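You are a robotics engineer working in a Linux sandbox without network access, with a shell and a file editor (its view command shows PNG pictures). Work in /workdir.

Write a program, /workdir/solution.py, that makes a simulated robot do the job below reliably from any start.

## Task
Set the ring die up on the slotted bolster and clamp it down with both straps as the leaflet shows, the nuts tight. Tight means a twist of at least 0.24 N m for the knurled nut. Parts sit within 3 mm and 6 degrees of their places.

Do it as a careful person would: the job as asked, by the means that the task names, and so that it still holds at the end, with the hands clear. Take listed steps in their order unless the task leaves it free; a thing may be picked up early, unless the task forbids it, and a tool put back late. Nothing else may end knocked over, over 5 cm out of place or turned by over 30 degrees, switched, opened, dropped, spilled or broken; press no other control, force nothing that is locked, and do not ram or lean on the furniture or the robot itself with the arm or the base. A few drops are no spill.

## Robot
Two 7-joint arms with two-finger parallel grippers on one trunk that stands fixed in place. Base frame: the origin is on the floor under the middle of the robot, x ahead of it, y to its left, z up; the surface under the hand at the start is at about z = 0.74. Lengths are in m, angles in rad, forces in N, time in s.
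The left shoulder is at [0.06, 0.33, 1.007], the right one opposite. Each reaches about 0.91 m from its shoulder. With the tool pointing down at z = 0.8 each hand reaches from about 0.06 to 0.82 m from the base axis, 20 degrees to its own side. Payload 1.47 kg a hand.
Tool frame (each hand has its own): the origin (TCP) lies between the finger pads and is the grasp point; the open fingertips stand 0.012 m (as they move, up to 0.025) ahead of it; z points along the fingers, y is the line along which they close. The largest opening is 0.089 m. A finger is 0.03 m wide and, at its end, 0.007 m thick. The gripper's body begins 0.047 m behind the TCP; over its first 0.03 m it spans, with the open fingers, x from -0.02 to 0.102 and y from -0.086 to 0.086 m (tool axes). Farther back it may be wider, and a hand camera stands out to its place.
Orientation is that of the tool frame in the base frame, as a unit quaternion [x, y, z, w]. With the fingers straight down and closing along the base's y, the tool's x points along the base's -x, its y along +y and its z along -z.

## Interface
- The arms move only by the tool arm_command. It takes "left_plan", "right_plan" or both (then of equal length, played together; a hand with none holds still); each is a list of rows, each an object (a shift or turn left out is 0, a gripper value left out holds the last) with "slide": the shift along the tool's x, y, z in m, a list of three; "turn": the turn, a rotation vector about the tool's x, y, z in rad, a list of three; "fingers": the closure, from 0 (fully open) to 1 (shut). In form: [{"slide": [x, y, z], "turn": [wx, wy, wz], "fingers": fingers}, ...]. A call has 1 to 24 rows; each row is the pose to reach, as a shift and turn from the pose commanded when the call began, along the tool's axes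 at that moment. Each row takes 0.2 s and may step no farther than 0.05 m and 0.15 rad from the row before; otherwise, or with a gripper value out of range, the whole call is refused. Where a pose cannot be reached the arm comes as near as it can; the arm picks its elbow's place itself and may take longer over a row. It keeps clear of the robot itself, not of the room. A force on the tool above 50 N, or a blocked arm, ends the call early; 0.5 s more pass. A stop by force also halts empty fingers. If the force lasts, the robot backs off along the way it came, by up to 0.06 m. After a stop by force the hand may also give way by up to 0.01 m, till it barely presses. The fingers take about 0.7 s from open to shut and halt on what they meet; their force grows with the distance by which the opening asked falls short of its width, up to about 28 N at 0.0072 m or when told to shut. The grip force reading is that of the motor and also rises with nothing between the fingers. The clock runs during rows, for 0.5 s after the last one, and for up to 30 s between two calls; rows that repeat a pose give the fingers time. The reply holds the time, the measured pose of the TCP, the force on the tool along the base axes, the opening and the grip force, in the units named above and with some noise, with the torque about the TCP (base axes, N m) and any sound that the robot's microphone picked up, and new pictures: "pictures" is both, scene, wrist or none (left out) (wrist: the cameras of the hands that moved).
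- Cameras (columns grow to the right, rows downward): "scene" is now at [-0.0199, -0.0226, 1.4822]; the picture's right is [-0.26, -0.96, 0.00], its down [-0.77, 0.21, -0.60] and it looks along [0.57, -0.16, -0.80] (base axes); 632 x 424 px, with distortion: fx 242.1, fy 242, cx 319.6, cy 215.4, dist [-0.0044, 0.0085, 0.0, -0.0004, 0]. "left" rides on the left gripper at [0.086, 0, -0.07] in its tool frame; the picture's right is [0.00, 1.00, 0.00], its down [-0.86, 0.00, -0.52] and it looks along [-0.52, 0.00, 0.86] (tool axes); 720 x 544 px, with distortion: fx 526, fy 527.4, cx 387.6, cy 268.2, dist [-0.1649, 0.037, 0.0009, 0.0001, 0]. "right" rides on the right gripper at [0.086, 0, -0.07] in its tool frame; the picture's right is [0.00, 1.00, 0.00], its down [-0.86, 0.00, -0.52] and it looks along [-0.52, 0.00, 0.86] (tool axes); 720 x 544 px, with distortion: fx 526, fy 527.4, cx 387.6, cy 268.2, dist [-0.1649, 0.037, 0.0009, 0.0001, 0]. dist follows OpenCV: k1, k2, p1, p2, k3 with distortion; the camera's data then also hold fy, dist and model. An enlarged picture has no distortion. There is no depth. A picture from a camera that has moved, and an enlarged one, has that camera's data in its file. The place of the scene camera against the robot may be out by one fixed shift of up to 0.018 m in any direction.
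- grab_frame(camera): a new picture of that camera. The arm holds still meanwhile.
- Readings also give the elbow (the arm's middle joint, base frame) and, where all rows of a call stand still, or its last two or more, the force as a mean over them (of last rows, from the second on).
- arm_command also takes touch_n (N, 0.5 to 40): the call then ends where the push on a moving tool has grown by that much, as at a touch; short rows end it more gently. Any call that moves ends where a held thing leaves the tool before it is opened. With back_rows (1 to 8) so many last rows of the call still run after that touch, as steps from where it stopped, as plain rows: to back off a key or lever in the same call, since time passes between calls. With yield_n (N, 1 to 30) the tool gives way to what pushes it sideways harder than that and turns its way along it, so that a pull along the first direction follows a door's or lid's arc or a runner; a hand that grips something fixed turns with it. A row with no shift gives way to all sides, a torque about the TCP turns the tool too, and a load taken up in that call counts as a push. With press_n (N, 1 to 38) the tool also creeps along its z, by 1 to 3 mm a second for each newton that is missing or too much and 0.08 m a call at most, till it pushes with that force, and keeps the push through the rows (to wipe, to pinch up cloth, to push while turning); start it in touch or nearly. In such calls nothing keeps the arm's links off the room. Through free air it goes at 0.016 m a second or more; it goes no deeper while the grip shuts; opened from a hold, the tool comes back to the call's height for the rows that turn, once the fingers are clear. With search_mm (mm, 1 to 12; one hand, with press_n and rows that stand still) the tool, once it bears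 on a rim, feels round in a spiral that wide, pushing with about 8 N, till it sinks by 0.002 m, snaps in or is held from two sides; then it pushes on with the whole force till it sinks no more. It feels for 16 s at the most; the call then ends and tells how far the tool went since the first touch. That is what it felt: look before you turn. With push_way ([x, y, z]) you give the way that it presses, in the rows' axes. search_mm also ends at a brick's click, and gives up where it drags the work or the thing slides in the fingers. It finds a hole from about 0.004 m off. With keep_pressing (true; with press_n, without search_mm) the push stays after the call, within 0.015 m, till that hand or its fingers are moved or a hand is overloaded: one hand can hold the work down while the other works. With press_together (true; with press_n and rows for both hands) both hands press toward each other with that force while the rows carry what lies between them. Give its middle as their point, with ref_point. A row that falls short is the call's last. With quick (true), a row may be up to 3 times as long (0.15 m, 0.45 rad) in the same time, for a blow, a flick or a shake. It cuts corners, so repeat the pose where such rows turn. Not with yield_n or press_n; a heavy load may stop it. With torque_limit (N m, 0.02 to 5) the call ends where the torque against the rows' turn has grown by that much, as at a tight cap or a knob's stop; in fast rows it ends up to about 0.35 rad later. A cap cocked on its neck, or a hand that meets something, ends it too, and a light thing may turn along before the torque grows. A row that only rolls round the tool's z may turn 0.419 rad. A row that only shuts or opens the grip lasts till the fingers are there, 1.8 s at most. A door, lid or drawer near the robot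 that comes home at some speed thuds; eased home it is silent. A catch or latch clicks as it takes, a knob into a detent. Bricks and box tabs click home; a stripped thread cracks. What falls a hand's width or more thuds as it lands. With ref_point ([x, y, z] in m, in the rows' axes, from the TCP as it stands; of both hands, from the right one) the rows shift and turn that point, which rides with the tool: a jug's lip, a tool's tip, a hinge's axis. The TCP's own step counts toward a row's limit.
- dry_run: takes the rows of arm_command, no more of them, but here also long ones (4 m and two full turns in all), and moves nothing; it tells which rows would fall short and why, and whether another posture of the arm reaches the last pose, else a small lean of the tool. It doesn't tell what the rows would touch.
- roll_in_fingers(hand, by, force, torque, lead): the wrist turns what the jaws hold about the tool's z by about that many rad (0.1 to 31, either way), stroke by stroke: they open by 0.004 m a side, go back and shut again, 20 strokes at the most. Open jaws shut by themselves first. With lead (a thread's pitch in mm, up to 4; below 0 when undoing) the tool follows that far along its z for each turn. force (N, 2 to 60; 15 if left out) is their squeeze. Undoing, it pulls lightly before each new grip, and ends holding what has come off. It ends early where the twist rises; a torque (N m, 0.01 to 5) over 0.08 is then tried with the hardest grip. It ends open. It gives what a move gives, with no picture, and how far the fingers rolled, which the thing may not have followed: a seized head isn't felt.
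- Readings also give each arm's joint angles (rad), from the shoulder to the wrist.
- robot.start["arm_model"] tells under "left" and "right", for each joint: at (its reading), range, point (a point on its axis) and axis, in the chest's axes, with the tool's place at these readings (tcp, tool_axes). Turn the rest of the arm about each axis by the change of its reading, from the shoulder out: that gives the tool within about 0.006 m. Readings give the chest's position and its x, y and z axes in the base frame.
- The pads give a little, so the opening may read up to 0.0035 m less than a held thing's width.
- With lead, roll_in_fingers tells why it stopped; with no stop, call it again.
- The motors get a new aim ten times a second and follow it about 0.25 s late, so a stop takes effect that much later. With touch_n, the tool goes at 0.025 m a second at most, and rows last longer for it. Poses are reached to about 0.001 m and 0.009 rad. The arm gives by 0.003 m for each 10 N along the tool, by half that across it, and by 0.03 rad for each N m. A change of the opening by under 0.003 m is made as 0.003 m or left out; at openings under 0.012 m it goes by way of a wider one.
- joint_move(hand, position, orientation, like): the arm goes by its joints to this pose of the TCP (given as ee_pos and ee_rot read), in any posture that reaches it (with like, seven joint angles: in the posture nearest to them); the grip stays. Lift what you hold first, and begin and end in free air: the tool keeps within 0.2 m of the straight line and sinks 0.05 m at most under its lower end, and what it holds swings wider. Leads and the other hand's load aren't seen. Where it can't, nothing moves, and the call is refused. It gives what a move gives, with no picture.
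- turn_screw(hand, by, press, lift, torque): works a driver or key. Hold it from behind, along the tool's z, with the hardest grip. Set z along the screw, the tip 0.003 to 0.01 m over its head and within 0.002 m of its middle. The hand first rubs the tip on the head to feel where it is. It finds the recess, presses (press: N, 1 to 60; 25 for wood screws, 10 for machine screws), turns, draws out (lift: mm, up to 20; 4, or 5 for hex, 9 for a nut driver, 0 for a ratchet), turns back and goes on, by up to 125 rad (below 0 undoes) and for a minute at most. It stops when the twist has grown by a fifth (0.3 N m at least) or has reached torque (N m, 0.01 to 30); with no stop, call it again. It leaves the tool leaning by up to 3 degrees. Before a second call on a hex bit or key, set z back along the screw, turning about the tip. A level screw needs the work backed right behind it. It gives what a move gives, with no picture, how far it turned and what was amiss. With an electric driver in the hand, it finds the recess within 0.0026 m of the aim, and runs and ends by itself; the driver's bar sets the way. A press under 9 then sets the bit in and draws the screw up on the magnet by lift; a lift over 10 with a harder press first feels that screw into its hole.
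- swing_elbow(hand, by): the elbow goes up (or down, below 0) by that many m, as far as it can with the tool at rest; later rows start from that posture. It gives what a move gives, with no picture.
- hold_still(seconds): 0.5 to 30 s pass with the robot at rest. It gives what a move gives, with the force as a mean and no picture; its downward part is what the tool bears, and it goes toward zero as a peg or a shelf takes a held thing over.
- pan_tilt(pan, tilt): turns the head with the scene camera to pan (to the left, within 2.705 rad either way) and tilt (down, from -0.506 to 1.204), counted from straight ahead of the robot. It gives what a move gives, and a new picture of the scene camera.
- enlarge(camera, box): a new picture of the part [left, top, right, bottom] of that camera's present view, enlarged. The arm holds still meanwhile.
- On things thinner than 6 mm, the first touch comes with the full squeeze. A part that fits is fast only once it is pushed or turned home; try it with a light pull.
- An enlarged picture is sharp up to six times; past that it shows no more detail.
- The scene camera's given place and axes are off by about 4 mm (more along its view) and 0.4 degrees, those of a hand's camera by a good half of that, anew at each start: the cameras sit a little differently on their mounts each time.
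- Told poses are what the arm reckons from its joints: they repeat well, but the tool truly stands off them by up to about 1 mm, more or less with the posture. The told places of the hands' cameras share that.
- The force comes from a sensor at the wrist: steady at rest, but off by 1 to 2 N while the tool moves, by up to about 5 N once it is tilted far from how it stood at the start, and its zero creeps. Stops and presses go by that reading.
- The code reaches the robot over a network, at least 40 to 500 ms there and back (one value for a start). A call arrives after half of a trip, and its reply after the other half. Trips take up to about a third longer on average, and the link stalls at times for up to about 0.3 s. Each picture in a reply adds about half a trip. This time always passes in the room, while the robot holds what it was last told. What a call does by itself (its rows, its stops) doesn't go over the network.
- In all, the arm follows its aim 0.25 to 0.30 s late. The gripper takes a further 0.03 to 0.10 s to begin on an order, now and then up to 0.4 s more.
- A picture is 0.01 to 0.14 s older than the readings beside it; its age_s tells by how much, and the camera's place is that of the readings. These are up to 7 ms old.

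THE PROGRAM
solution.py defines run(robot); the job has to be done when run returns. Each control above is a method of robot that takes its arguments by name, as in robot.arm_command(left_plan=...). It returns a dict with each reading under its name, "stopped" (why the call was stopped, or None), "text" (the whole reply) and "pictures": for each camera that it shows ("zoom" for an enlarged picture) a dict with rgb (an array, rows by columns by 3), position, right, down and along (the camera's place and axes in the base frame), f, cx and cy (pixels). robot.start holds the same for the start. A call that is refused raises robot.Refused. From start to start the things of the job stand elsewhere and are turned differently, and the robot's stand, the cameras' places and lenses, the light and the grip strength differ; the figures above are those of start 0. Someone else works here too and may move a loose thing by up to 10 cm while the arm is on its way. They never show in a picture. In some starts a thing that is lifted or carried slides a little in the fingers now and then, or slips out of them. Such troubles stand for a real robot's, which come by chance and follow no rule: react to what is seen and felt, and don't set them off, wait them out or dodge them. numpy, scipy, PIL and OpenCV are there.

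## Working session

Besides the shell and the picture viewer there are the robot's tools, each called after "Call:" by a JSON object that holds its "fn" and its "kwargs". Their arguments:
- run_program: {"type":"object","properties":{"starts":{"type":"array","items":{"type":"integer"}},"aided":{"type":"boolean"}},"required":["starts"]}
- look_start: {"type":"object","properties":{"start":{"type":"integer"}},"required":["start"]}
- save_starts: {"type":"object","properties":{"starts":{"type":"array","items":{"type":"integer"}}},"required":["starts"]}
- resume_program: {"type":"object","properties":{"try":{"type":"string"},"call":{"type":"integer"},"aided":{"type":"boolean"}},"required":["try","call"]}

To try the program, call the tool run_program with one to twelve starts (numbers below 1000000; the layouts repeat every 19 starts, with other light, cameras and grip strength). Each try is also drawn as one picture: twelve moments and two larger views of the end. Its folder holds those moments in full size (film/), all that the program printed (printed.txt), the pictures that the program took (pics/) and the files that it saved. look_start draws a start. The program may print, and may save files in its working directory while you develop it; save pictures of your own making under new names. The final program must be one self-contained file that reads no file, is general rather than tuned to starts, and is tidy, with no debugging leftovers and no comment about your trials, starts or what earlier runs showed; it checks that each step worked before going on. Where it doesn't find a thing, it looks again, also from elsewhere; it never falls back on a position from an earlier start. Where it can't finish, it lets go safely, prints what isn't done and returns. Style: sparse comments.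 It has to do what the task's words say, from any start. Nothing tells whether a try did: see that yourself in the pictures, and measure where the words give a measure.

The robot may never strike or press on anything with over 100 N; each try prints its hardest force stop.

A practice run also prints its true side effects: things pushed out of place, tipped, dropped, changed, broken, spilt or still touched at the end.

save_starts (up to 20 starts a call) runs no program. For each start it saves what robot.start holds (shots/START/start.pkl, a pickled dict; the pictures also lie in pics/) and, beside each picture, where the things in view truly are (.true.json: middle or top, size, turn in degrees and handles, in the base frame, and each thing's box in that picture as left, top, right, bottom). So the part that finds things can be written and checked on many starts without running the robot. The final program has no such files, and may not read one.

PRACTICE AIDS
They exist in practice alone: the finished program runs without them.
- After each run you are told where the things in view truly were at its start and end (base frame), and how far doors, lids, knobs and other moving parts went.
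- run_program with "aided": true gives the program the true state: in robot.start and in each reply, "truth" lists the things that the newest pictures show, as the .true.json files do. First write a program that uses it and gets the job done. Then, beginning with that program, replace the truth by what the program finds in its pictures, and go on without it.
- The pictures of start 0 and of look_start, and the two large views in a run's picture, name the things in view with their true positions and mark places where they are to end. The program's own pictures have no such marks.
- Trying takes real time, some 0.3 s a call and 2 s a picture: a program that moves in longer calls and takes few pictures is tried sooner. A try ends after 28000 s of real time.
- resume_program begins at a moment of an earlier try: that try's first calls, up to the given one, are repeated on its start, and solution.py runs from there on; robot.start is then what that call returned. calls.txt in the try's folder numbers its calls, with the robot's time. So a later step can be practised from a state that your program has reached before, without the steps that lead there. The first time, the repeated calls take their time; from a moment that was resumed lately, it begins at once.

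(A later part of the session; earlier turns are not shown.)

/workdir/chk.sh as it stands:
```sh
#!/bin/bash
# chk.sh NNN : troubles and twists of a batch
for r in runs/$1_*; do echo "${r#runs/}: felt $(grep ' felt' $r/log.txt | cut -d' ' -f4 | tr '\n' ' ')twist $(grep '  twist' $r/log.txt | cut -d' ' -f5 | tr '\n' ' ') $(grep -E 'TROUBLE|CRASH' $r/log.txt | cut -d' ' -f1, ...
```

Call:
{"fn": "run_program", "kwargs": {"starts": [209,210,212,213,214,215,216,217,218,223]}}

```text
start 209: the program ran to its end; ended at 739 s after 322 calls; force stops 0; side effects: none; picture: runs/035_start209/film.png
truly, at the start (base frame, m): die holder middle [0.394, 0.029, 0.749], turned -177.0 degrees; ring die middle [0.643, -0.452, 0.754], turned -49.0 degrees; tee bolt middle [0.653, 0.113, 0.776], turned 169.0 degrees; heel block middle [0.496, -0.267, 0.75], turned 18.0 degrees; clamp strap middle [0.709, -0.178, 0.746], turned -113.0 degrees; thick washer middle [0.431, -0.127, 0.744], turned -36.0 degrees; tee bolt middle [0.392, -0.212, 0.776], turned -178.0 degrees; heel block middle [0.498, -0.202, 0.75], turned -131.0 degrees; clamp strap middle [0.516, -0.519, 0.746], turned 171.0 degrees; thick washer middle [0.697, -0.457, 0.744], turned -119.0 degrees; knurled nut middle [0.482, 0.047, 0.749], turned -2.0 degrees; knurled nut middle [0.533, -0.386, 0.749], turned -107.0 degrees; slotted bolster middle [0.589, -0.16, 0.76], turned -90.0 degrees; clip carton middle [0.468, 0.22, 0.749], turned 0.0 degrees; tag carton middle [0.578, 0.22, 0.749], turned 0.0 degrees; brown mailer right inner wall middle [0.511, 0.291, 0.741], turned to 0.0 degrees (shut 90.0, open 0.0)
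truly, at the end (base frame, m): die holder middle [0.598, -0.159, 0.777], turned 90.0 degrees; tee bolt middle [0.595, -0.088, 0.785], turned 87.0 degrees; heel block middle [0.598, -0.265, 0.775], turned 90.0 degrees; clamp strap middle [0.598, -0.232, 0.792], turned -90.0 degrees; thick washer middle [0.598, -0.232, 0.802], turned -42.0 degrees; tee bolt middle [0.598, -0.232, 0.785], turned 177.0 degrees; heel block middle [0.599, -0.054, 0.775], turned -90.0 degrees; knurled nut middle [0.598, -0.232, 0.815], turned -33.0 degrees; brown mailer left outer wall middle [0.511, 0.62, 0.741], turned to -0.0 degrees (shut 90.0, open 0.0); brown mailer front wall middle [0.421, 0.49, 0.741], turned to 0.0 degrees (shut 90.0, open 0.0)
truly, parts that move: brown mailer right inner wall turns from 90 (shut) to 0 (open) degrees: 0 at the start, 0 to 0 on the way, 0 at the end; brown mailer left outer wall turns from 90 (shut) to 0 (open) degrees: -0 at the start, -0 to -0 on the way, -0 at the end; brown mailer front wall turns from 90 (shut) to 0 (open) degrees: 0 at the start, 0 to 0 on the way, 0 at the end; brown mailer left front ear turns from 90 (shut) to 0 (open) degrees: -0 at the start, -0 to -0 on the way, -0 at the end; brown mailer left wall top turns from 90 (shut) to 0 (open) degrees: 0 at the start, 0 to 0 on the way, 0 at the end; brown mailer left inner wall turns from 90 (shut) to 0 (open) degrees: 0 at the start, 0 to 0 on the way, 0 at the end; brown mailer right wall top turns from 90 (shut) to 0 (open) degrees: 0 at the start, 0 to 0 on the way, 0 at the end; brown mailer right back ear turns from 90 (shut) to 0 (open) degrees: 0 at the start, 0 to 0 on the way, 0 at the end
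321 p64 DONE
The die is set up and clamped.

start 210: the program ran to its end; ended at 661 s after 288 calls; force stops 0; side effects: none; picture: runs/035_start210/film.png
truly, at the start (base frame, m): die holder middle [0.383, -0.45, 0.749], turned 107.0 degrees; ring die middle [0.485, -0.356, 0.754], turned -162.0 degrees; tee bolt middle [0.67, -0.168, 0.776], turned 93.0 degrees; heel block middle [0.442, -0.219, 0.75], turned 33.0 degrees; clamp strap middle [0.367, 0.006, 0.746], turned -116.0 degrees; tee bolt middle [0.504, -0.53, 0.776], turned -141.0 degrees; heel block middle [0.515, -0.463, 0.75], turned -93.0 degrees; clamp strap middle [0.609, -0.333, 0.746], turned 171.0 degrees; thick washer middle [0.369, -0.221, 0.744], turned 176.0 degrees; knurled nut middle [0.636, 0.049, 0.749], turned -120.0 degrees; knurled nut middle [0.67, -0.254, 0.749], turned 100.0 degrees; slotted bolster middle [0.539, -0.16, 0.76], turned -90.0 degrees; tag carton middle [0.528, 0.22, 0.749], turned 0.0 degrees; clip carton middle [0.418, 0.22, 0.749], turned 0.0 degrees; ear defenders middle [0.1, -0.85, 1.001], turned 170.0 degrees; leaflet middle [0.821, -0.149, 0.873], turned -88.0 degrees
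truly, at the end (base frame, m): die holder middle [0.548, -0.16, 0.777], turned 90.0 degrees; ring die middle [0.549, -0.16, 0.782], turned -103.0 degrees; tee bolt middle [0.548, -0.088, 0.785], turned 88.0 degrees; heel block middle [0.549, -0.054, 0.775], turned 90.0 degrees; clamp strap middle [0.549, -0.234, 0.792], turned -91.0 degrees; heel block middle [0.549, -0.267, 0.775], turned -90.0 degrees; clamp strap middle [0.549, -0.089, 0.792], turned -90.0 degrees; thick washer middle [0.549, -0.232, 0.802], turned 169.0 degrees; knurled nut middle [0.548, -0.088, 0.815], turned -143.0 degrees; knurled nut middle [0.548, -0.232, 0.815], turned 20.0 degrees; brown mailer left front ear middle [0.372, 0.611, 0.741], turned to -0.0 degrees (shut 90.0, open 0.0); brown mailer left wall top middle [0.462, 0.655, 0.741], turned to 0.0 degrees (shut 90.0, open 0.0); brown mailer left inner wall middle [0.462, 0.689, 0.741], turned to 0.0 degrees (shut 90.0, open 0.0); brown mailer left outer wall middle [0.462, 0.62, 0.741], turned to -0.0 degrees (shut 90.0, open 0.0); brown mailer front wall middle [0.371, 0.49, 0.741], turned to 0.0 degrees (shut 90.0, open 0.0); brown mailer middle [0.462, 0.49, 0.741], turned -90.0 degrees
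truly, parts that move: brown mailer left front ear turns from 90 (shut) to 0 (open) degrees: -0 at the start, -0 to -0 on the way, -0 at the end; brown mailer left wall top turns from 90 (shut) to 0 (open) degrees: 0 at the start, 0 to 0 on the way, 0 at the end; brown mailer left inner wall turns from 90 (shut) to 0 (open) degrees: 0 at the start, 0 to 0 on the way, 0 at the end; brown mailer left outer wall turns from 90 (shut) to 0 (open) degrees: -0 at the start, -0 to -0 on the way, -0 at the end; brown mailer front wall turns from 90 (shut) to 0 (open) degrees: 0 at the start, 0 to 0 on the way, 0 at the end; brown mailer left back ear turns from 90 (shut) to 0 (open) degrees: 0 at the start, 0 to 0 on the way, 0 at the end; brown mailer right inner wall turns from 90 (shut) to 0 (open) degrees: 0 at the start, 0 to 0 on the way, 0 at the end; brown mailer right wall top turns from 90 (shut) to 0 (open) degrees: 0 at the start, 0 to 0 on the way, 0 at the end
285 p57 DONE
The die is set up and clamped.

start 212: the program ran to its end; ended at 746 s after 331 calls; force stops 0; side effects: none; picture: runs/035_start212/film.png
truly, at the start (base frame, m): die holder middle [0.408, -0.206, 0.749], turned -102.0 degrees; ring die middle [0.457, -0.418, 0.754], turned -48.0 degrees; tee bolt middle [0.652, -0.283, 0.776], turned -164.0 degrees; heel block middle [0.368, 0.006, 0.75], turned 111.0 degrees; clamp strap middle [0.483, 0.022, 0.746], turned -111.0 degrees; tee bolt middle [0.65, -0.389, 0.776], turned -106.0 degrees; heel block middle [0.516, -0.446, 0.75], turned -132.0 degrees; clamp strap middle [0.36, -0.396, 0.746], turned -126.0 degrees; thick washer middle [0.427, -0.499, 0.744], turned -169.0 degrees; knurled nut middle [0.645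, -0.035, 0.749], turned -57.0 degrees; knurled nut middle [0.493, -0.543, 0.749], turned -112.0 degrees; clip carton middle [0.418, 0.17, 0.749], turned 0.0 degrees; tag carton middle [0.528, 0.17, 0.749], turned 0.0 degrees; slotted bolster middle [0.539, -0.21, 0.76], turned -90.0 degrees; brown mailer right inner wall middle [0.462, 0.241, 0.741], turned to 0.0 degrees (shut 90.0, open 0.0); brown mailer right wall top middle [0.462, 0.275, 0.741], turned to 0.0 degrees (shut 90.0, open 0.0)
truly, at the end (base frame, m): die holder middle [0.548, -0.21, 0.777], turned -90.0 degrees; ring die middle [0.549, -0.21, 0.782], turned -71.0 degrees; tee bolt middle [0.548, -0.138, 0.785], turned 177.0 degrees; heel block middle [0.548, -0.104, 0.775], turned 90.0 degrees; clamp strap middle [0.549, -0.138, 0.792], turned -90.0 degrees; tee bolt middle [0.548, -0.282, 0.785], turned -93.0 degrees; heel block middle [0.549, -0.317, 0.775], turned -90.0 degrees; clamp strap middle [0.548, -0.283, 0.792], turned -90.0 degrees; thick washer middle [0.548, -0.282, 0.802], turned -130.0 degrees; knurled nut middle [0.548, -0.138, 0.815], turned -59.0 degrees; knurled nut middle [0.548, -0.282, 0.815], turned -77.0 degrees; brown mailer left front ear middle [0.372, 0.561, 0.741], turned to -0.0 degrees (shut 90.0, open 0.0); brown mailer left inner wall middle [0.462, 0.639, 0.741], turned to 0.0 degrees (shut 90.0, open 0.0); brown mailer left outer wall middle [0.462, 0.57, 0.741], turned to -0.0 degrees (shut 90.0, open 0.0); brown mailer front wall middle [0.371, 0.44, 0.741], turned to 0.0 degrees (shut 90.0, open 0.0); slotted bolster middle [0.539, -0.21, 0.76], turned -90.0 degrees
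truly, parts that move: brown mailer right inner wall turns from 90 (shut) to 0 (open) degrees: 0 at the start, 0 to 0 on the way, 0 at the end; brown mailer right wall top turns from 90 (shut) to 0 (open) degrees: 0 at the start, 0 to 0 on the way, 0 at the end; brown mailer left front ear turns from 90 (shut) to 0 (open) degrees: -0 at the start, -0 to -0 on the way, -0 at the end; brown mailer left inner wall turns from 90 (shut) to 0 (open) degrees: 0 at the start, 0 to 0 on the way, 0 at the end; brown mailer left outer wall turns from 90 (shut) to 0 (open) degrees: -0 at the start, -0 to -0 on the way, -0 at the end; brown mailer front wall turns from 90 (shut) to 0 (open) degrees: 0 at the start, 0 to 0 on the way, 0 at the end; brown mailer left wall top turns from 90 (shut) to 0 (open) degrees: 0 at the start, 0 to 0 on the way, 0 at the end; brown mailer left back ear turns from 90 (shut) to 0 (open) degrees: 0 at the start, 0 to 0 on the way, 0 at the end
328 p62 DONE
The die is set up and clamped.

start 213: the program ran to its end; ended at 667 s after 301 calls; force stops 0; side effects: none; picture: runs/035_start213/film.png
truly, at the start (base frame, m): die holder middle [0.381, -0.125, 0.749], turned 71.0 degrees; ring die middle [0.434, -0.383, 0.754], turned -140.0 degrees; tee bolt middle [0.355, 0.063, 0.776], turned -65.0 degrees; heel block middle [0.445, 0.052, 0.75], turned 101.0 degrees; clamp strap middle [0.565, 0.023, 0.746], turned -26.0 degrees; thick washer middle [0.433, -0.034, 0.744], turned 75.0 degrees; tee bolt middle [0.653, -0.25, 0.776], turned -74.0 degrees; heel block middle [0.442, -0.283, 0.75], turned -14.0 degrees; clamp strap middle [0.574, -0.394, 0.746], turned 122.0 degrees; thick washer middle [0.543, -0.494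, 0.744], turned -121.0 degrees; knurled nut middle [0.697, -0.181, 0.749], turned 172.0 degrees; tag carton middle [0.528, 0.17, 0.749], turned 0.0 degrees; clip carton middle [0.418, 0.17, 0.749], turned 0.0 degrees; slotted bolster middle [0.539, -0.21, 0.76], turned -90.0 degrees; brown mailer right inner wall middle [0.461, 0.241, 0.741], turned to 0.0 degrees (shut 90.0, open 0.0); leaflet middle [0.853, -0.166, 0.873], turned -89.0 degrees
truly, at the end (base frame, m): die holder middle [0.548, -0.21, 0.777], turned 90.0 degrees; ring die middle [0.549, -0.21, 0.782], turned -86.0 degrees; tee bolt middle [0.548, -0.282, 0.785], turned -93.0 degrees; heel block middle [0.549, -0.315, 0.775], turned 90.0 degrees; clamp strap middle [0.549, -0.282, 0.792], turned -91.0 degrees; thick washer middle [0.548, -0.138, 0.802], turned -3.0 degrees; tee bolt middle [0.548, -0.138, 0.785], turned -93.0 degrees; clamp strap middle [0.548, -0.138, 0.792], turned 90.0 degrees; thick washer middle [0.549, -0.282, 0.802], turned -61.0 degrees; knurled nut middle [0.548, -0.138, 0.815], turned 151.0 degrees; knurled nut middle [0.548, -0.282, 0.815], turned -152.0 degrees; brown mailer left front ear middle [0.372, 0.561, 0.741], turned to -0.0 degrees (shut 90.0, open 0.0); brown mailer left inner wall middle [0.461, 0.639, 0.741], turned to 0.0 degrees (shut 90.0, open 0.0); brown mailer left outer wall middle [0.461, 0.57, 0.741], turned to -0.0 degrees (shut 90.0, open 0.0); brown mailer front wall middle [0.371, 0.44, 0.741], turned to 0.0 degrees (shut 90.0, open 0.0); slotted bolster middle [0.539, -0.21, 0.76], turned -90.0 degrees
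truly, parts that move: brown mailer right inner wall turns from 90 (shut) to 0 (open) degrees: 0 at the start, 0 to 0 on the way, 0 at the end; brown mailer left front ear turns from 90 (shut) to 0 (open) degrees: -0 at the start, -0 to -0 on the way, -0 at the end; brown mailer left inner wall turns from 90 (shut) to 0 (open) degrees: 0 at the start, 0 to 0 on the way, 0 at the end; brown mailer left outer wall turns from 90 (shut) to 0 (open) degrees: -0 at the start, -0 to -0 on the way, -0 at the end; brown mailer front wall turns from 90 (shut) to 0 (open) degrees: 0 at the start, 0 to 0 on the way, 0 at the end; brown mailer left wall top turns from 90 (shut) to 0 (open) degrees: 0 at the start, 0 to 0 on the way, 0 at the end; brown mailer left back ear turns from 90 (shut) to 0 (open) degrees: 0 at the start, 0 to 0 on the way, 0 at the end; brown mailer right front ear turns from 90 (shut) to 0 (open) degrees: -0 at the start, -0 to -0 on the way, -0 at the end
298 p57 DONE
The die is set up and clamped.

start 214: the program ran to its end; ended at 642 s after 306 calls; force stops 0; side effects: none; picture: runs/035_start214/film.png
truly, at the start (base frame, m): die holder middle [0.423, 0.025, 0.749], turned 58.0 degrees; ring die middle [0.474, -0.126, 0.754], turned -60.0 degrees; tee bolt middle [0.499, 0.193, 0.776], turned -103.0 degrees; heel block middle [0.582, 0.054, 0.75], turned 83.0 degrees; clamp strap middle [0.42, 0.167, 0.746], turned 169.0 degrees; thick washer middle [0.503, -0.045, 0.744], turned -170.0 degrees; tee bolt middle [0.444, -0.319, 0.776], turned 90.0 degrees; heel block middle [0.673, -0.295, 0.75], turned 140.0 degrees; clamp strap middle [0.6, -0.311, 0.746], turned -90.0 degrees; thick washer middle [0.418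, -0.171, 0.744], turned -72.0 degrees; knurled nut middle [0.669, 0.05, 0.749], turned -175.0 degrees; knurled nut middle [0.428, -0.384, 0.749], turned 128.0 degrees; clip carton middle [0.468, 0.27, 0.749], turned 0.0 degrees; tag carton middle [0.578, 0.27, 0.749], turned 0.0 degrees; brown mailer right inner wall middle [0.511, 0.341, 0.741], turned to 0.0 degrees (shut 90.0, open 0.0); slotted bolster middle [0.589, -0.11, 0.76], turned -90.0 degrees
truly, at the end (base frame, m): die holder middle [0.598, -0.11, 0.777], turned 90.0 degrees; ring die middle [0.598, -0.11, 0.782], turned -63.0 degrees; tee bolt middle [0.598, -0.038, 0.785], turned 177.0 degrees; heel block middle [0.599, -0.216, 0.775], turned 90.0 degrees; clamp strap middle [0.598, -0.038, 0.792], turned 90.0 degrees; thick washer middle [0.598, -0.038, 0.802], turned 136.0 degrees; heel block middle [0.599, -0.003, 0.775], turned 90.0 degrees; clamp strap middle [0.599, -0.181, 0.792], turned -90.0 degrees; knurled nut middle [0.598, -0.038, 0.815], turned 164.0 degrees; knurled nut middle [0.598, -0.182, 0.815], turned 62.0 degrees; brown mailer left front ear middle [0.422, 0.661, 0.741], turned to -0.0 degrees (shut 90.0, open 0.0); brown mailer front wall middle [0.421, 0.54, 0.741], turned to 0.0 degrees (shut 90.0, open 0.0); brown mailer left outer wall middle [0.511, 0.67, 0.741], turned to -0.0 degrees (shut 90.0, open 0.0); ear defenders middle [0.15, -0.8, 1.001], turned 170.0 degrees; brown mailer left inner wall middle [0.511, 0.739, 0.741], turned to 0.0 degrees (shut 90.0, open 0.0); brown mailer middle [0.511, 0.54, 0.741], turned -90.0 degrees
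truly, parts that move: brown mailer right inner wall turns from 90 (shut) to 0 (open) degrees: 0 at the start, 0 to 0 on the way, 0 at the end; brown mailer left front ear turns from 90 (shut) to 0 (open) degrees: -0 at the start, -0 to -0 on the way, -0 at the end; brown mailer front wall turns from 90 (shut) to 0 (open) degrees: 0 at the start, 0 to 0 on the way, 0 at the end; brown mailer left outer wall turns from 90 (shut) to 0 (open) degrees: -0 at the start, -0 to -0 on the way, -0 at the end; brown mailer left inner wall turns from 90 (shut) to 0 (open) degrees: 0 at the start, 0 to 0 on the way, 0 at the end; brown mailer left wall top turns from 90 (shut) to 0 (open) degrees: 0 at the start, 0 to 0 on the way, 0 at the end; brown mailer right wall top turns from 90 (shut) to 0 (open) degrees: 0 at the start, 0 to 0 on the way, 0 at the end; brown mailer right outer wall turns from 90 (shut) to 0 (open) degrees: -0 at the start, -0 to -0 on the way, -0 at the end
305 p62 DONE
The die is set up and clamped.

start 215: the program ran to its end; ended at 712 s after 303 calls; force stops 0; side effects: none; picture: runs/035_start215/film.png
truly, at the start (base frame, m): die holder middle [0.403, -0.177, 0.749], turned -95.0 degrees; ring die middle [0.585, -0.438, 0.754], turned 36.0 degrees; tee bolt middle [0.431, 0.04, 0.776], turned -147.0 degrees; heel block middle [0.731, 0.104, 0.75], turned -151.0 degrees; clamp strap middle [0.715, -0.261, 0.746], turned 65.0 degrees; thick washer middle [0.535, 0.105, 0.744], turned 130.0 degrees; tee bolt middle [0.481, -0.202, 0.776], turned -98.0 degrees; heel block middle [0.682, -0.402, 0.75], turned 79.0 degrees; clamp strap middle [0.641, -0.52, 0.746], turned 169.0 degrees; thick washer middle [0.515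, -0.484, 0.744], turned -65.0 degrees; knurled nut middle [0.453, -0.063, 0.749], turned 129.0 degrees; knurled nut middle [0.428, -0.45, 0.749], turned -53.0 degrees; clip carton middle [0.468, 0.17, 0.749], turned 0.0 degrees; tag carton middle [0.578, 0.17, 0.749], turned 0.0 degrees; brown mailer right inner wall middle [0.512, 0.241, 0.741], turned to 0.0 degrees (shut 90.0, open 0.0); slotted bolster middle [0.589, -0.21, 0.76], turned -90.0 degrees
truly, at the end (base frame, m): die holder middle [0.598, -0.21, 0.777], turned -90.0 degrees; heel block middle [0.599, -0.103, 0.775], turned 90.0 degrees; clamp strap middle [0.598, -0.283, 0.792], turned 90.0 degrees; thick washer middle [0.598, -0.283, 0.802], turned 101.0 degrees; tee bolt middle [0.598, -0.138, 0.785], turned -93.0 degrees; clamp strap middle [0.597, -0.139, 0.792], turned -90.0 degrees; knurled nut middle [0.598, -0.138, 0.815], turned 60.0 degrees; brown mailer left front ear middle [0.422, 0.561, 0.741], turned to -0.0 degrees (shut 90.0, open 0.0); brown mailer left inner wall middle [0.512, 0.639, 0.741], turned to 0.0 degrees (shut 90.0, open 0.0); brown mailer left outer wall middle [0.512, 0.57, 0.741], turned to -0.0 degrees (shut 90.0, open 0.0); brown mailer front wall middle [0.421, 0.44, 0.741], turned to 0.0 degrees (shut 90.0, open 0.0)
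truly, parts that move: brown mailer right inner wall turns from 90 (shut) to 0 (open) degrees: 0 at the start, 0 to 0 on the way, 0 at the end; brown mailer left front ear turns from 90 (shut) to 0 (open) degrees: -0 at the start, -0 to -0 on the way, -0 at the end; brown mailer left inner wall turns from 90 (shut) to 0 (open) degrees: 0 at the start, 0 to 0 on the way, 0 at the end; brown mailer left outer wall turns from 90 (shut) to 0 (open) degrees: -0 at the start, -0 to -0 on the way, -0 at the end; brown mailer left wall top turns from 90 (shut) to 0 (open) degrees: 0 at the start, 0 to 0 on the way, 0 at the end; brown mailer right wall top turns from 90 (shut) to 0 (open) degrees: 0 at the start, 0 to 0 on the way, 0 at the end; brown mailer front wall turns from 90 (shut) to 0 (open) degrees: 0 at the start, 0 to 0 on the way, 0 at the end; brown mailer right lid wing turns from 90 (shut) to 0 (open) degrees: 0 at the start, 0 to 0 on the way, 0 at the end
302 p61 DONE
The die is set up and clamped.

start 216: the program ran to its end; ended at 912 s after 415 calls; force stops 0; side effects: none; picture: runs/035_start216/film.png
truly, at the start (base frame, m): die holder middle [0.312, -0.298, 0.749], turned -104.0 degrees; ring die middle [0.344, 0.019, 0.754], turned 56.0 degrees; tee bolt middle [0.273, -0.142, 0.776], turned -30.0 degrees; heel block middle [0.243, 0.022, 0.75], turned 172.0 degrees; clamp strap middle [0.317, 0.135, 0.746], turned 86.0 degrees; thick washer middle [0.348, -0.112, 0.744], turned -76.0 degrees; tee bolt middle [0.299, -0.057, 0.776], turned 120.0 degrees; heel block middle [0.375, -0.379, 0.75], turned 101.0 degrees; clamp strap middle [0.509, -0.446, 0.746], turned -15.0 degrees; thick washer middle [0.448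, -0.379, 0.744], turned 71.0 degrees; knurled nut middle [0.387, 0.129, 0.749], turned -42.0 degrees; knurled nut middle [0.513, -0.329, 0.749], turned -20.0 degrees; slotted bolster middle [0.439, -0.16, 0.76], turned -90.0 degrees; leaflet middle [0.699, -0.289, 0.873], turned -85.0 degrees; tag carton middle [0.428, 0.22, 0.749], turned 0.0 degrees; clip carton middle [0.318, 0.22, 0.749], turned 0.0 degrees
truly, at the end (base frame, m): die holder middle [0.448, -0.16, 0.777], turned -90.0 degrees; ring die middle [0.448, -0.161, 0.782], turned -138.0 degrees; tee bolt middle [0.447, -0.088, 0.785], turned -93.0 degrees; heel block middle [0.448, -0.267, 0.775], turned 90.0 degrees; clamp strap middle [0.448, -0.232, 0.792], turned 90.0 degrees; tee bolt middle [0.448, -0.232, 0.785], turned 87.0 degrees; heel block middle [0.448, -0.053, 0.775], turned 90.0 degrees; clamp strap middle [0.447, -0.089, 0.792], turned -90.0 degrees; thick washer middle [0.448, -0.232, 0.802], turned 143.0 degrees; knurled nut middle [0.448, -0.232, 0.815], turned -89.0 degrees; knurled nut middle [0.447, -0.088, 0.815], turned -29.0 degrees; brown mailer left wall top middle [0.362, 0.655, 0.741], turned to 0.0 degrees (shut 90.0, open 0.0); brown mailer left inner wall middle [0.362, 0.689, 0.741], turned to 0.0 degrees (shut 90.0, open 0.0); brown mailer left outer wall middle [0.362, 0.62, 0.741], turned to -0.0 degrees (shut 90.0, open 0.0); brown mailer left back ear middle [0.451, 0.611, 0.741], turned to 0.0 degrees (shut 90.0, open 0.0); leaflet middle [0.699, -0.289, 0.873], turned -85.0 degrees
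truly, parts that move: brown mailer left wall top turns from 90 (shut) to 0 (open) degrees: 0 at the start, 0 to 0 on the way, 0 at the end; brown mailer left inner wall turns from 90 (shut) to 0 (open) degrees: 0 at the start, 0 to 0 on the way, 0 at the end; brown mailer left outer wall turns from 90 (shut) to 0 (open) degrees: -0 at the start, -0 to -0 on the way, -0 at the end; brown mailer left front ear turns from 90 (shut) to 0 (open) degrees: -0 at the start, -0 to -0 on the way, -0 at the end; brown mailer right inner wall turns from 90 (shut) to 0 (open) degrees: 0 at the start, 0 to 0 on the way, 0 at the end; brown mailer right wall top turns from 90 (shut) to 0 (open) degrees: 0 at the start, 0 to 0 on the way, 0 at the end; brown mailer left back ear turns from 90 (shut) to 0 (open) degrees: 0 at the start, 0 to 0 on the way, 0 at the end
414 p90 DONE
The die is set up and clamped.

start 217: the program ran to its end; ended at 663 s after 312 calls; force stops 0; side effects: none; picture: runs/035_start217/film.png
truly, at the start (base frame, m): die holder middle [0.475, -0.188, 0.749], turned -180.0 degrees; ring die middle [0.561, -0.329, 0.754], turned 61.0 degrees; tee bolt middle [0.677, -0.201, 0.776], turned -115.0 degrees; heel block middle [0.688, -0.036, 0.75], turned -179.0 degrees; clamp strap middle [0.426, -0.068, 0.746], turned -10.0 degrees; thick washer middle [0.413, 0.019, 0.744], turned 75.0 degrees; tee bolt middle [0.585, -0.381, 0.776], turned 174.0 degrees; heel block middle [0.696, -0.151, 0.75], turned -60.0 degrees; clamp strap middle [0.43, -0.338, 0.746], turned 116.0 degrees; thick washer middle [0.647, -0.327, 0.744], turned 126.0 degrees; knurled nut middle [0.588, 0.102, 0.749], turned 148.0 degrees; knurled nut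 middle [0.554, -0.466, 0.749], turned -52.0 degrees; clip carton middle [0.468, 0.22, 0.749], turned 0.0 degrees; tag carton middle [0.578, 0.22, 0.749], turned 0.0 degrees; slotted bolster middle [0.589, -0.16, 0.76], turned -90.0 degrees; brown mailer right inner wall middle [0.511, 0.291, 0.741], turned to 0.0 degrees (shut 90.0, open 0.0)
truly, at the end (base frame, m): die holder middle [0.599, -0.16, 0.777], turned 90.0 degrees; tee bolt middle [0.598, -0.088, 0.785], turned -93.0 degrees; heel block middle [0.599, -0.267, 0.775], turned 90.0 degrees; clamp strap middle [0.598, -0.089, 0.792], turned -90.0 degrees; thick washer middle [0.599, -0.232, 0.802], turned 31.0 degrees; heel block middle [0.599, -0.053, 0.775], turned -90.0 degrees; clamp strap middle [0.599, -0.233, 0.792], turned 89.0 degrees; thick washer middle [0.598, -0.088, 0.802], turned 146.0 degrees; knurled nut middle [0.598, -0.088, 0.815], turned 86.0 degrees; brown mailer left front ear middle [0.422, 0.611, 0.741], turned to -0.0 degrees (shut 90.0, open 0.0); brown mailer left inner wall middle [0.511, 0.689, 0.741], turned to 0.0 degrees (shut 90.0, open 0.0); brown mailer left outer wall middle [0.511, 0.62, 0.741], turned to -0.0 degrees (shut 90.0, open 0.0); brown mailer front wall middle [0.421, 0.49, 0.741], turned to 0.0 degrees (shut 90.0, open 0.0)
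truly, parts that move: brown mailer right inner wall turns from 90 (shut) to 0 (open) degrees: 0 at the start, 0 to 0 on the way, 0 at the end; brown mailer left front ear turns from 90 (shut) to 0 (open) degrees: -0 at the start, -0 to -0 on the way, -0 at the end; brown mailer left inner wall turns from 90 (shut) to 0 (open) degrees: 0 at the start, 0 to 0 on the way, 0 at the end; brown mailer left outer wall turns from 90 (shut) to 0 (open) degrees: -0 at the start, -0 to -0 on the way, -0 at the end; brown mailer front wall turns from 90 (shut) to 0 (open) degrees: 0 at the start, 0 to 0 on the way, 0 at the end; brown mailer left wall top turns from 90 (shut) to 0 (open) degrees: 0 at the start, 0 to 0 on the way, 0 at the end; brown mailer right wall top turns from 90 (shut) to 0 (open) degrees: 0 at the start, 0 to 0 on the way, 0 at the end; brown mailer right back ear turns from 90 (shut) to 0 (open) degrees: 0 at the start, 0 to 0 on the way, 0 at the end
311 p63 DONE
The die is set up and clamped.

start 218: the program ran to its end; ended at 907 s after 405 calls; force stops 0; side effects: none; picture: runs/035_start218/film.png
truly, at the start (base frame, m): die holder middle [0.431, 0.074, 0.749], turned 29.0 degrees; ring die middle [0.686, 0.021, 0.754], turned 134.0 degrees; tee bolt middle [0.476, -0.044, 0.776], turned -71.0 degrees; heel block middle [0.708, 0.151, 0.75], turned 68.0 degrees; clamp strap middle [0.444, -0.13, 0.746], turned -157.0 degrees; thick washer middle [0.678, -0.071, 0.744], turned -111.0 degrees; tee bolt middle [0.535, -0.321, 0.776], turned 98.0 degrees; heel block middle [0.47, -0.456, 0.75], turned 103.0 degrees; clamp strap middle [0.605, -0.377, 0.746], turned -51.0 degrees; thick washer middle [0.427, -0.348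, 0.744], turned -174.0 degrees; knurled nut middle [0.643, 0.143, 0.749], turned -178.0 degrees; knurled nut middle [0.48, -0.208, 0.749], turned 45.0 degrees; clip carton middle [0.468, 0.27, 0.749], turned 0.0 degrees; slotted bolster middle [0.589, -0.11, 0.76], turned -90.0 degrees; tag carton middle [0.578, 0.27, 0.749], turned 0.0 degrees
truly, at the end (base frame, m): die holder middle [0.598, -0.11, 0.777], turned 90.0 degrees; heel block middle [0.599, -0.003, 0.775], turned -90.0 degrees; clamp strap middle [0.598, -0.038, 0.792], turned 90.0 degrees; tee bolt middle [0.598, -0.038, 0.785], turned 87.0 degrees; clamp strap middle [0.599, -0.182, 0.792], turned -90.0 degrees; knurled nut middle [0.598, -0.038, 0.815], turned 140.0 degrees; knurled nut middle [0.598, -0.182, 0.815], turned -45.0 degrees; brown mailer left front ear middle [0.422, 0.661, 0.741], turned to -0.0 degrees (shut 90.0, open 0.0); brown mailer front wall middle [0.421, 0.54, 0.741], turned to 0.0 degrees (shut 90.0, open 0.0); brown mailer left outer wall middle [0.511, 0.67, 0.741], turned to -0.0 degrees (shut 90.0, open 0.0); ear defenders middle [0.15, -0.8, 1.001], turned 170.0 degrees; brown mailer left inner wall middle [0.511, 0.739, 0.741], turned to 0.0 degrees (shut 90.0, open 0.0); brown mailer middle [0.511, 0.54, 0.741], turned -90.0 degrees
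truly, parts that move: brown mailer left front ear turns from 90 (shut) to 0 (open) degrees: -0 at the start, -0 to -0 on the way, -0 at the end; brown mailer front wall turns from 90 (shut) to 0 (open) degrees: 0 at the start, 0 to 0 on the way, 0 at the end; brown mailer left outer wall turns from 90 (shut) to 0 (open) degrees: -0 at the start, -0 to -0 on the way, -0 at the end; brown mailer left inner wall turns from 90 (shut) to 0 (open) degrees: 0 at the start, 0 to 0 on the way, 0 at the end; brown mailer left wall top turns from 90 (shut) to 0 (open) degrees: 0 at the start, 0 to 0 on the way, 0 at the end; brown mailer right inner wall turns from 90 (shut) to 0 (open) degrees: 0 at the start, 0 to 0 on the way, 0 at the end; brown mailer right wall top turns from 90 (shut) to 0 (open) degrees: 0 at the start, 0 to 0 on the way, 0 at the end; brown mailer right front ear turns from 90 (shut) to 0 (open) degrees: -0 at the start, -0 to -0 on the way, -0 at the end
404 p82 DONE
The die is set up and clamped.

start 223: the program ran to its end; ended at 712 s after 341 calls; force stops 0; side effects: none; picture: runs/035_start223/film.png
truly, at the start (base frame, m): die holder middle [0.4, -0.157, 0.749], turned -90.0 degrees; ring die middle [0.468, -0.28, 0.754], turned 10.0 degrees; tee bolt middle [0.665, -0.046, 0.776], turned 67.0 degrees; heel block middle [0.711, 0.056, 0.75], turned 36.0 degrees; clamp strap middle [0.56, 0.186, 0.746], turned 109.0 degrees; thick washer middle [0.523, 0.077, 0.744], turned 156.0 degrees; tee bolt middle [0.391, -0.264, 0.776], turned 104.0 degrees; heel block middle [0.673, -0.323, 0.75], turned -155.0 degrees; clamp strap middle [0.424, -0.362, 0.746], turned -132.0 degrees; thick washer middle [0.333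, -0.056, 0.744], turned 83.0 degrees; knurled nut middle [0.6, 0.079, 0.749], turned 66.0 degrees; knurled nut middle [0.394, -0.033, 0.749], turned 108.0 degrees; slotted bolster middle [0.539, -0.11, 0.76], turned -90.0 degrees; clip carton middle [0.418, 0.27, 0.749], turned 0.0 degrees; tag carton middle [0.528, 0.27, 0.749], turned 0.0 degrees; brown mailer right inner wall middle [0.461, 0.341, 0.741], turned to 0.0 degrees (shut 90.0, open 0.0)
truly, at the end (base frame, m): die holder middle [0.548, -0.11, 0.777], turned -90.0 degrees; tee bolt middle [0.548, -0.182, 0.785], turned 87.0 degrees; heel block middle [0.549, -0.003, 0.775], turned 90.0 degrees; clamp strap middle [0.548, -0.037, 0.792], turned -90.0 degrees; thick washer middle [0.549, -0.182, 0.802], turned -171.0 degrees; heel block middle [0.549, -0.216, 0.775], turned -90.0 degrees; clamp strap middle [0.549, -0.183, 0.792], turned -90.0 degrees; knurled nut middle [0.548, -0.182, 0.815], turned -22.0 degrees; knurled nut middle [0.548, -0.038, 0.815], turned 111.0 degrees; brown mailer left front ear middle [0.372, 0.661, 0.741], turned to -0.0 degrees (shut 90.0, open 0.0); brown mailer front wall middle [0.371, 0.54, 0.741], turned to 0.0 degrees (shut 90.0, open 0.0); brown mailer left outer wall middle [0.461, 0.67, 0.741], turned to -0.0 degrees (shut 90.0, open 0.0); brown mailer left inner wall middle [0.461, 0.739, 0.741], turned to 0.0 degrees (shut 90.0, open 0.0); brown mailer middle [0.461, 0.54, 0.741], turned -90.0 degrees; brown mailer left back ear middle [0.55, 0.661, 0.741], turned to 0.0 degrees (shut 90.0, open 0.0); brown mailer right front ear middle [0.372, 0.419, 0.741], turned to -0.0 degrees (shut 90.0, open 0.0)
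truly, parts that move: brown mailer right inner wall turns from 90 (shut) to 0 (open) degrees: 0 at the start, 0 to 0 on the way, 0 at the end; brown mailer left front ear turns from 90 (shut) to 0 (open) degrees: -0 at the start, -0 to -0 on the way, -0 at the end; brown mailer front wall turns from 90 (shut) to 0 (open) degrees: 0 at the start, 0 to 0 on the way, 0 at the end; brown mailer left outer wall turns from 90 (shut) to 0 (open) degrees: -0 at the start, -0 to -0 on the way, -0 at the end; brown mailer left inner wall turns from 90 (shut) to 0 (open) degrees: 0 at the start, 0 to 0 on the way, 0 at the end; brown mailer left back ear turns from 90 (shut) to 0 (open) degrees: 0 at the start, 0 to 0 on the way, 0 at the end; brown mailer left wall top turns from 90 (shut) to 0 (open) degrees: 0 at the start, 0 to 0 on the way, 0 at the end; brown mailer right lid wing turns from 90 (shut) to 0 (open) degrees: 0 at the start, 0 to 0 on the way, 0 at the end
338 p71 DONE
The die is set up and clamped.
```

```bash
cd /workdir; ./chk.sh 035; grep -h "  twist" runs/035_*/log.txt | cut -d' ' -f5- | cut -c1-130; echo; grep -E "slid|sits|guide|stroke|down" runs/035_start209/log.txt | cut -c1-120
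```

```text
035_start209: felt -1.28 twist 0.50 0.43  
035_start210: felt -0.05 twist 0.51 0.46  
035_start212: felt -1.46 twist 0.45 0.46  95 the die did not go in;
035_start213: felt 0.17 twist 0.46 0.43  
035_start214: felt -1.53 twist 0.52 0.49  
035_start215: felt 0.04 twist 0.41 0.41  
035_start216: felt 1.78 twist 0.41 0.44  70 the held thing left the tool; the commanded p;152 the held thing left the tool; the commanded ;207 the washer is not held as it should be;225 the washer is not held as it should be;242 the held thing left the tool; the commanded ;253 the held thing left the tool; the commanded ;
035_start217: felt 1.67 twist 0.45 0.48  139 the held thing left the tool; the commanded ;240 the held thing left the tool; the commanded ;
035_start218: felt -1.17 twist 0.53 0.43  98 the held thing left the tool; the commanded p;175 the strap did not go in;193 the strap is not held as it should be;222 the washer is not between the fingers;228 the washer does not lie as it did;
035_start223: felt -2.36 twist 0.42 0.53  86 the held thing left the tool; the commanded p;162 the strap is not held as it should be;
0.50 grip 27.00 0.09 0.12 0.14 0.17 0.22 0.28 0.32 0.35 0.50
0.43 grip 27.90 0.08 0.13 0.15 0.20 0.25 0.43
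0.51 grip 27.90 0.09 0.11 0.03 0.16 0.18 0.21 0.27 0.31 0.36 0.51
0.46 grip 27.90 0.06 0.11 0.10 0.17 0.24 0.23 0.46
0.45 grip 27.60 0.07 0.11 0.10 0.15 0.17 0.25 0.25 0.16 0.08 0.36 0.45
0.46 grip 28.10 0.06 0.07 0.10 0.12 0.16 0.22 0.29 0.46
0.46 grip 27.60 0.10 0.12 0.14 0.19 0.21 0.34 0.37 0.39 0.38 0.28 0.23 0.00 0.00 0.46
0.43 grip 28.10 0.11 0.15 0.16 0.18 0.24 0.28 0.34 0.43
0.52 grip 27.50 0.10 0.13 0.16 0.19 0.18 0.29 0.37 0.52
0.49 grip 27.80 0.11 0.12 0.15 0.18 0.21 0.15 0.23 0.20 0.35 0.36 0.49
0.41 grip 27.90 0.07 0.09 0.14 0.14 0.28 0.28 0.41
0.41 grip 27.80 0.07 0.06 0.07 0.13 0.20 0.23 0.31 0.41
0.41 grip 27.80 0.04 0.05 0.11 0.15 0.18 0.24 0.37 0.41
0.44 grip 28.00 0.06 0.05 0.10 0.16 0.23 0.26 0.22 0.44
0.45 grip 27.60 0.07 0.08 0.12 0.14 0.22 0.26 0.34 0.35 0.45
0.48 grip 26.40 0.05 0.05 0.08 0.13 0.17 0.17 0.28 0.29 0.48
0.53 grip 27.80 0.07 0.02 0.07 0.09 0.13 0.14 0.17 0.24 0.30 0.40 0.53
0.43 grip 25.60 0.09 0.10 0.14 0.08 0.04 0.20 0.22 0.26 0.25 0.43
0.42 grip 27.70 0.11 0.14 0.18 0.27 0.21 0.35 0.42
0.53 grip 28.00 0.06 0.08 0.10 0.13 0.18 -0.03 0.14 0.26 0.38 0.53

31 p9  down [-0.2 -0.4  0.2] [0. 0.] [-0.5  0.1  0.4] 9.70
33 p9  slid [0.5 0.5 0.2] [-4.7  0.4  1.7]
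36 p10  sits bolt [0.  0.6 0. ] [0.  0.  1.6] 0.81
45 p12 put down [ 1.  -0.2 -0.2] lean [ 0.  2. -0.] 0.90
58 p16  down [-0.2  0.2  0. ] [0. 0.] [ 0.   0.3 -0.2] 9.70
60 p16  slid [-0.   0.6  0.1] [ 0.   0.4 -1.1]
63 p17  sits bolt [-0.7 -1.2  0. ] [ 0.   0.  -1.4] 0.73
73 p20  down [-0.3 -0.2 -0.1] [0. 0.] [-0.3  0.2 -5.5] 56.10
76 p21  sits holder [-0.2  0.1  0. ] [ 0.  0. -0.] 0.93
84 p24  guide [-0.3  9.4 28. ] 0.93
91 p24  down [ 0.6  0.2 15.5] [0. 0.] [-2.   0.1  3.9] 29.90
96 p24  down [-0.1  0.  -0.6] [-0.3 -0.1] [-0.6  0.5 -0.6] 29.90
99 p25  sits die [0.1 1.  0. ] [0. 0. 0.] 0.79
109 p28  down [0.  0.3 0.3] [0. 0.] [-0.2  0.1 -0.5] 36.10
112 p29  sits heel [-0.7 -0.3  0. ] [0.  0.  0.3] 0.87
121 p31 put down [ 0.3  0.  -0.2] lean [ 0.  0. -0.] -1.42
134 p35  down [0.9 0.1 0.1] [0. 0.] [-0.7  0.2 -0.3] 36.10
137 p36  sits heel [-0.6  0.9  0. ] [ 0.   0.  -0.1] 0.88
145 p39  guide [72.2  9.2  8. ] 0.65
148 p39  down [ 0.4 -0.1 -0.1] [0. 0.] [-0.3  0.2 -2.7] 29.90
151 p40  sits strap [-0.7  0.9  0. ] [0.  0.  0.3] 0.82
159 p43  guide [-72.4   8.    8. ] 0.66
162 p43  down [-0.1 -0.2 -0.1] [0. 0.] [-0.1  0.5 -2.6] 29.90
165 p44  sits strap [-0.2 -0.8  0. ] [0.  0.  0.3] 0.83
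173 p47  guide [71.9  9.2  8. ] 0.86
175 p47  down [ 0.7 -0.  -0. ] [0. 0.] [-0.2  0.2 -0.6] 26.00
178 p48  sits washer [-0.3  0.9  0. ] [0. 0. 0.] 0.95
186 p51  guide [-72.7   8.    8. ] 0.86
188 p51  down [-0.3  0.2 -0.1] [0. 0.] [ 0.   0.  -0.6] 24.00
191 p52  sits washer [-1.2 -1.2  0. ] [0. 0. 0.] 0.89
199 p55  guide [72.4  9.   8. ] 0.68
201 p55  down [0.  0.3 8.1] [0. 0.] [-0.5  0.2 -0.5] 34.10
202 p55  stroke 4.31 36.86 False False [-0.5  1.9 -2.5] 34.10
206 p55  stroke 9.11 36.86 False False [-0.2  1.2 -0.6] 34.10
210 p55  stroke 13.92 36.86 False False [-0.4  1.1 -0.3] 33.70
214 p55  stroke 18.72 36.86 False False [-0.1  0.7 -0.3] 33.20
218 p55  stroke 23.51 36.86 False False [-0.4  1.1 -0.7] 32.80
222 p55  stroke 28.31 36.86 False False [-0.5  1.3 -0.6] 33.70
226 p55  stroke 33.11 36.86 False False [-0.1  0.7 -0.6] 33.70
230 p55  stroke 33.86 36.86 False False [-0.6  0.4  2. ] 34.10
235 p55  stroke 37.93 36.86 True True [-0.3  2.2 -0.7] 32.80
251 p56  sits nut [-0.5  0.   0. ] [0. 0. 0.] 0.87
259 p59  guide [-72.2   7.4   8. ] 0.67
261 p59  down [0.8 0.1 8. ] [0. 0.] [ 0.4  0.9 -0.1] 34.10
262 p59  stroke 2.50 36.43 False False [ 0.2  0.1 -0.7] 34.10
266 p59  stroke 7.31 36.43 False False [ 0.1  1.  -0.2] 33.70
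270 p59  stroke 12.11 36.43 False False [ 0.1  0.7 -0.4] 33.20
274 p59  stroke 16.91 36.43 False False [ 0.6  1.4 -0.5] 32.80
278 p59  stroke 21.71 36.43 False False [ 0.1  1.2 -0.5] 32.80
282 p59  stroke 26.51 36.43 False False [ 0.3  1.5 -0.5] 32.80
286 p59  stroke 31.31 36.43 False False [ 0.   1.4 -0.5] 33.20
290 p59  stroke 33.44 36.43 False False [0.1 0.8 0.2] 33.70
295 p59  stroke 38.21 36.43 True True [-1.7  1.  -0.4] 32.80
308 p60  sits nut [-0.2 -2.4  0. ] [0. 0. 0.] 0.89
310 p61  sits nut [ 0.4 -2.6 -0.5] [-0.2 -0.6  0. ] 0.87
321 p64  sits die [ 0.5  1.2 -0.6] [ 1.4 -2.3  0. ] 0.68
321 p64  sits strap [ 0.2  0.5 -0.3] [-1.4 -0.4  0.1] 0.72
321 p64  sits strap [-0.4 -1.9 -1. ] [-2.2 -1.1 -0.6] 0.69
321 p64  sits nut [ 0.3  0.3 -0.5] [-0.2 -0.3  0. ] 0.86
321 p64  sits nut [ 0.2 -2.4 -0.3] [0.3 0.3 0. ] 0.90
```

```bash
cd /workdir; cat > solution.py <<'E'
import numpy as np
from scipy.spatial.transform import Rotation as R
def run(robot):
    out = open('probe.txt', 'w')
    total = [0]
    def step(by, n=1, more=5):
        rows = [{'turn': [0, 0, by * (k + 1) / n]} for k in range(n)]
        rs = [robot.arm_command(right_plan=rows + rows[-1:])]
        rs += [robot.arm_command(right_plan=[{}]) for _ in range(more - 1)]
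        rs += [r := robot.arm_command(right_plan=[{}], pictures='wrist')]
        total[0] += by
        near = [t.get('yaw') for t in r['truth'] if 'centre' in t and t['name'] in ('knurled nut',) and abs(t['centre'][1] + 0.182) < 0.01 and abs(t['centre'][0] - 0.498) < 0.02]
        print(f"{total[0]:.2f} nut {near} Mz", ' '.join('%.2f' % x['right_moment'][2] for x in rs), f"gap {r['right_finger_gap']*1e3:.1f} {'CRACK' if any('crack' in x['text'] for x in rs) else ''}", file=out, flush=True)
    step(0.7, 6)
    for _ in range(26):
        step(0.1)
    for _ in range(14):
        step(-0.1, more=3)
E
```

```text
(no output)
```

Call:
{"fn": "resume_program", "kwargs": {"try": "032_start202", "call": 227, "aided": true}}

```text
start 202: the program ran to its end; ended at 827 s after 218 calls; force stops 0; side effects: cl nut1 is still touched; picture: runs/036_start202/film.png
truly, at the start (base frame, m): die holder middle [0.48, -0.393, 0.749], turned -21.0 degrees; ring die middle [0.371, -0.223, 0.754], turned -67.0 degrees; tee bolt middle [0.631, 0.07, 0.776], turned 26.0 degrees; heel block middle [0.392, 0.027, 0.75], turned -62.0 degrees; clamp strap middle [0.448, 0.11, 0.746], turned -74.0 degrees; thick washer middle [0.68, 0.15, 0.744], turned 55.0 degrees; tee bolt middle [0.396, -0.13, 0.776], turned 157.0 degrees; heel block middle [0.403, -0.314, 0.75], turned -5.0 degrees; clamp strap middle [0.625, -0.271, 0.746], turned 75.0 degrees; thick washer middle [0.588, -0.184, 0.744], turned -20.0 degrees; knurled nut middle [0.331, 0.004, 0.749], turned -4.0 degrees; knurled nut middle [0.542, -0.308, 0.749], turned -12.0 degrees; slotted bolster middle [0.489, -0.11, 0.76], turned -90.0 degrees; tag carton middle [0.478, 0.27, 0.749], turned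 0.0 degrees; clip carton middle [0.368, 0.27, 0.749], turned 0.0 degrees; leaflet middle [0.804, -0.154, 0.873], turned -96.0 degrees
truly, at the end (base frame, m): die holder middle [0.498, -0.11, 0.777], turned 90.0 degrees; ring die middle [0.499, -0.11, 0.782], turned -63.0 degrees; tee bolt middle [0.498, -0.182, 0.785], turned -3.0 degrees; heel block middle [0.498, -0.216, 0.775], turned -90.0 degrees; clamp strap middle [0.498, -0.182, 0.792], turned -90.0 degrees; thick washer middle [0.499, -0.037, 0.802], turned -93.0 degrees; heel block middle [0.498, -0.004, 0.775], turned 90.0 degrees; clamp strap middle [0.498, -0.038, 0.792], turned 90.0 degrees; thick washer middle [0.499, -0.182, 0.802], turned 14.0 degrees; knurled nut middle [0.331, 0.004, 0.749], turned -4.0 degrees; knurled nut middle [0.498, -0.182, 0.815], turned -5.0 degrees; slotted bolster middle [0.489, -0.11, 0.76], turned -90.0 degrees; leaflet middle [0.804, -0.154, 0.873], turned -96.0 degrees; brown mailer left front ear middle [0.322, 0.661, 0.741], turned to -0.0 degrees (shut 90.0, open 0.0); brown mailer left outer wall middle [0.411, 0.67, 0.741], turned to -0.0 degrees (shut 90.0, open 0.0); brown mailer left wall top middle [0.411, 0.705, 0.741], turned to 0.0 degrees (shut 90.0, open 0.0)
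truly, parts that move: brown mailer left front ear turns from 90 (shut) to 0 (open) degrees: -0 at the start, -0 to -0 on the way, -0 at the end; brown mailer left outer wall turns from 90 (shut) to 0 (open) degrees: -0 at the start, -0 to -0 on the way, -0 at the end; brown mailer left wall top turns from 90 (shut) to 0 (open) degrees: 0 at the start, 0 to 0 on the way, 0 at the end; brown mailer left inner wall turns from 90 (shut) to 0 (open) degrees: 0 at the start, 0 to 0 on the way, 0 at the end; brown mailer front wall turns from 90 (shut) to 0 (open) degrees: 0 at the start, 0 to 0 on the way, 0 at the end
```

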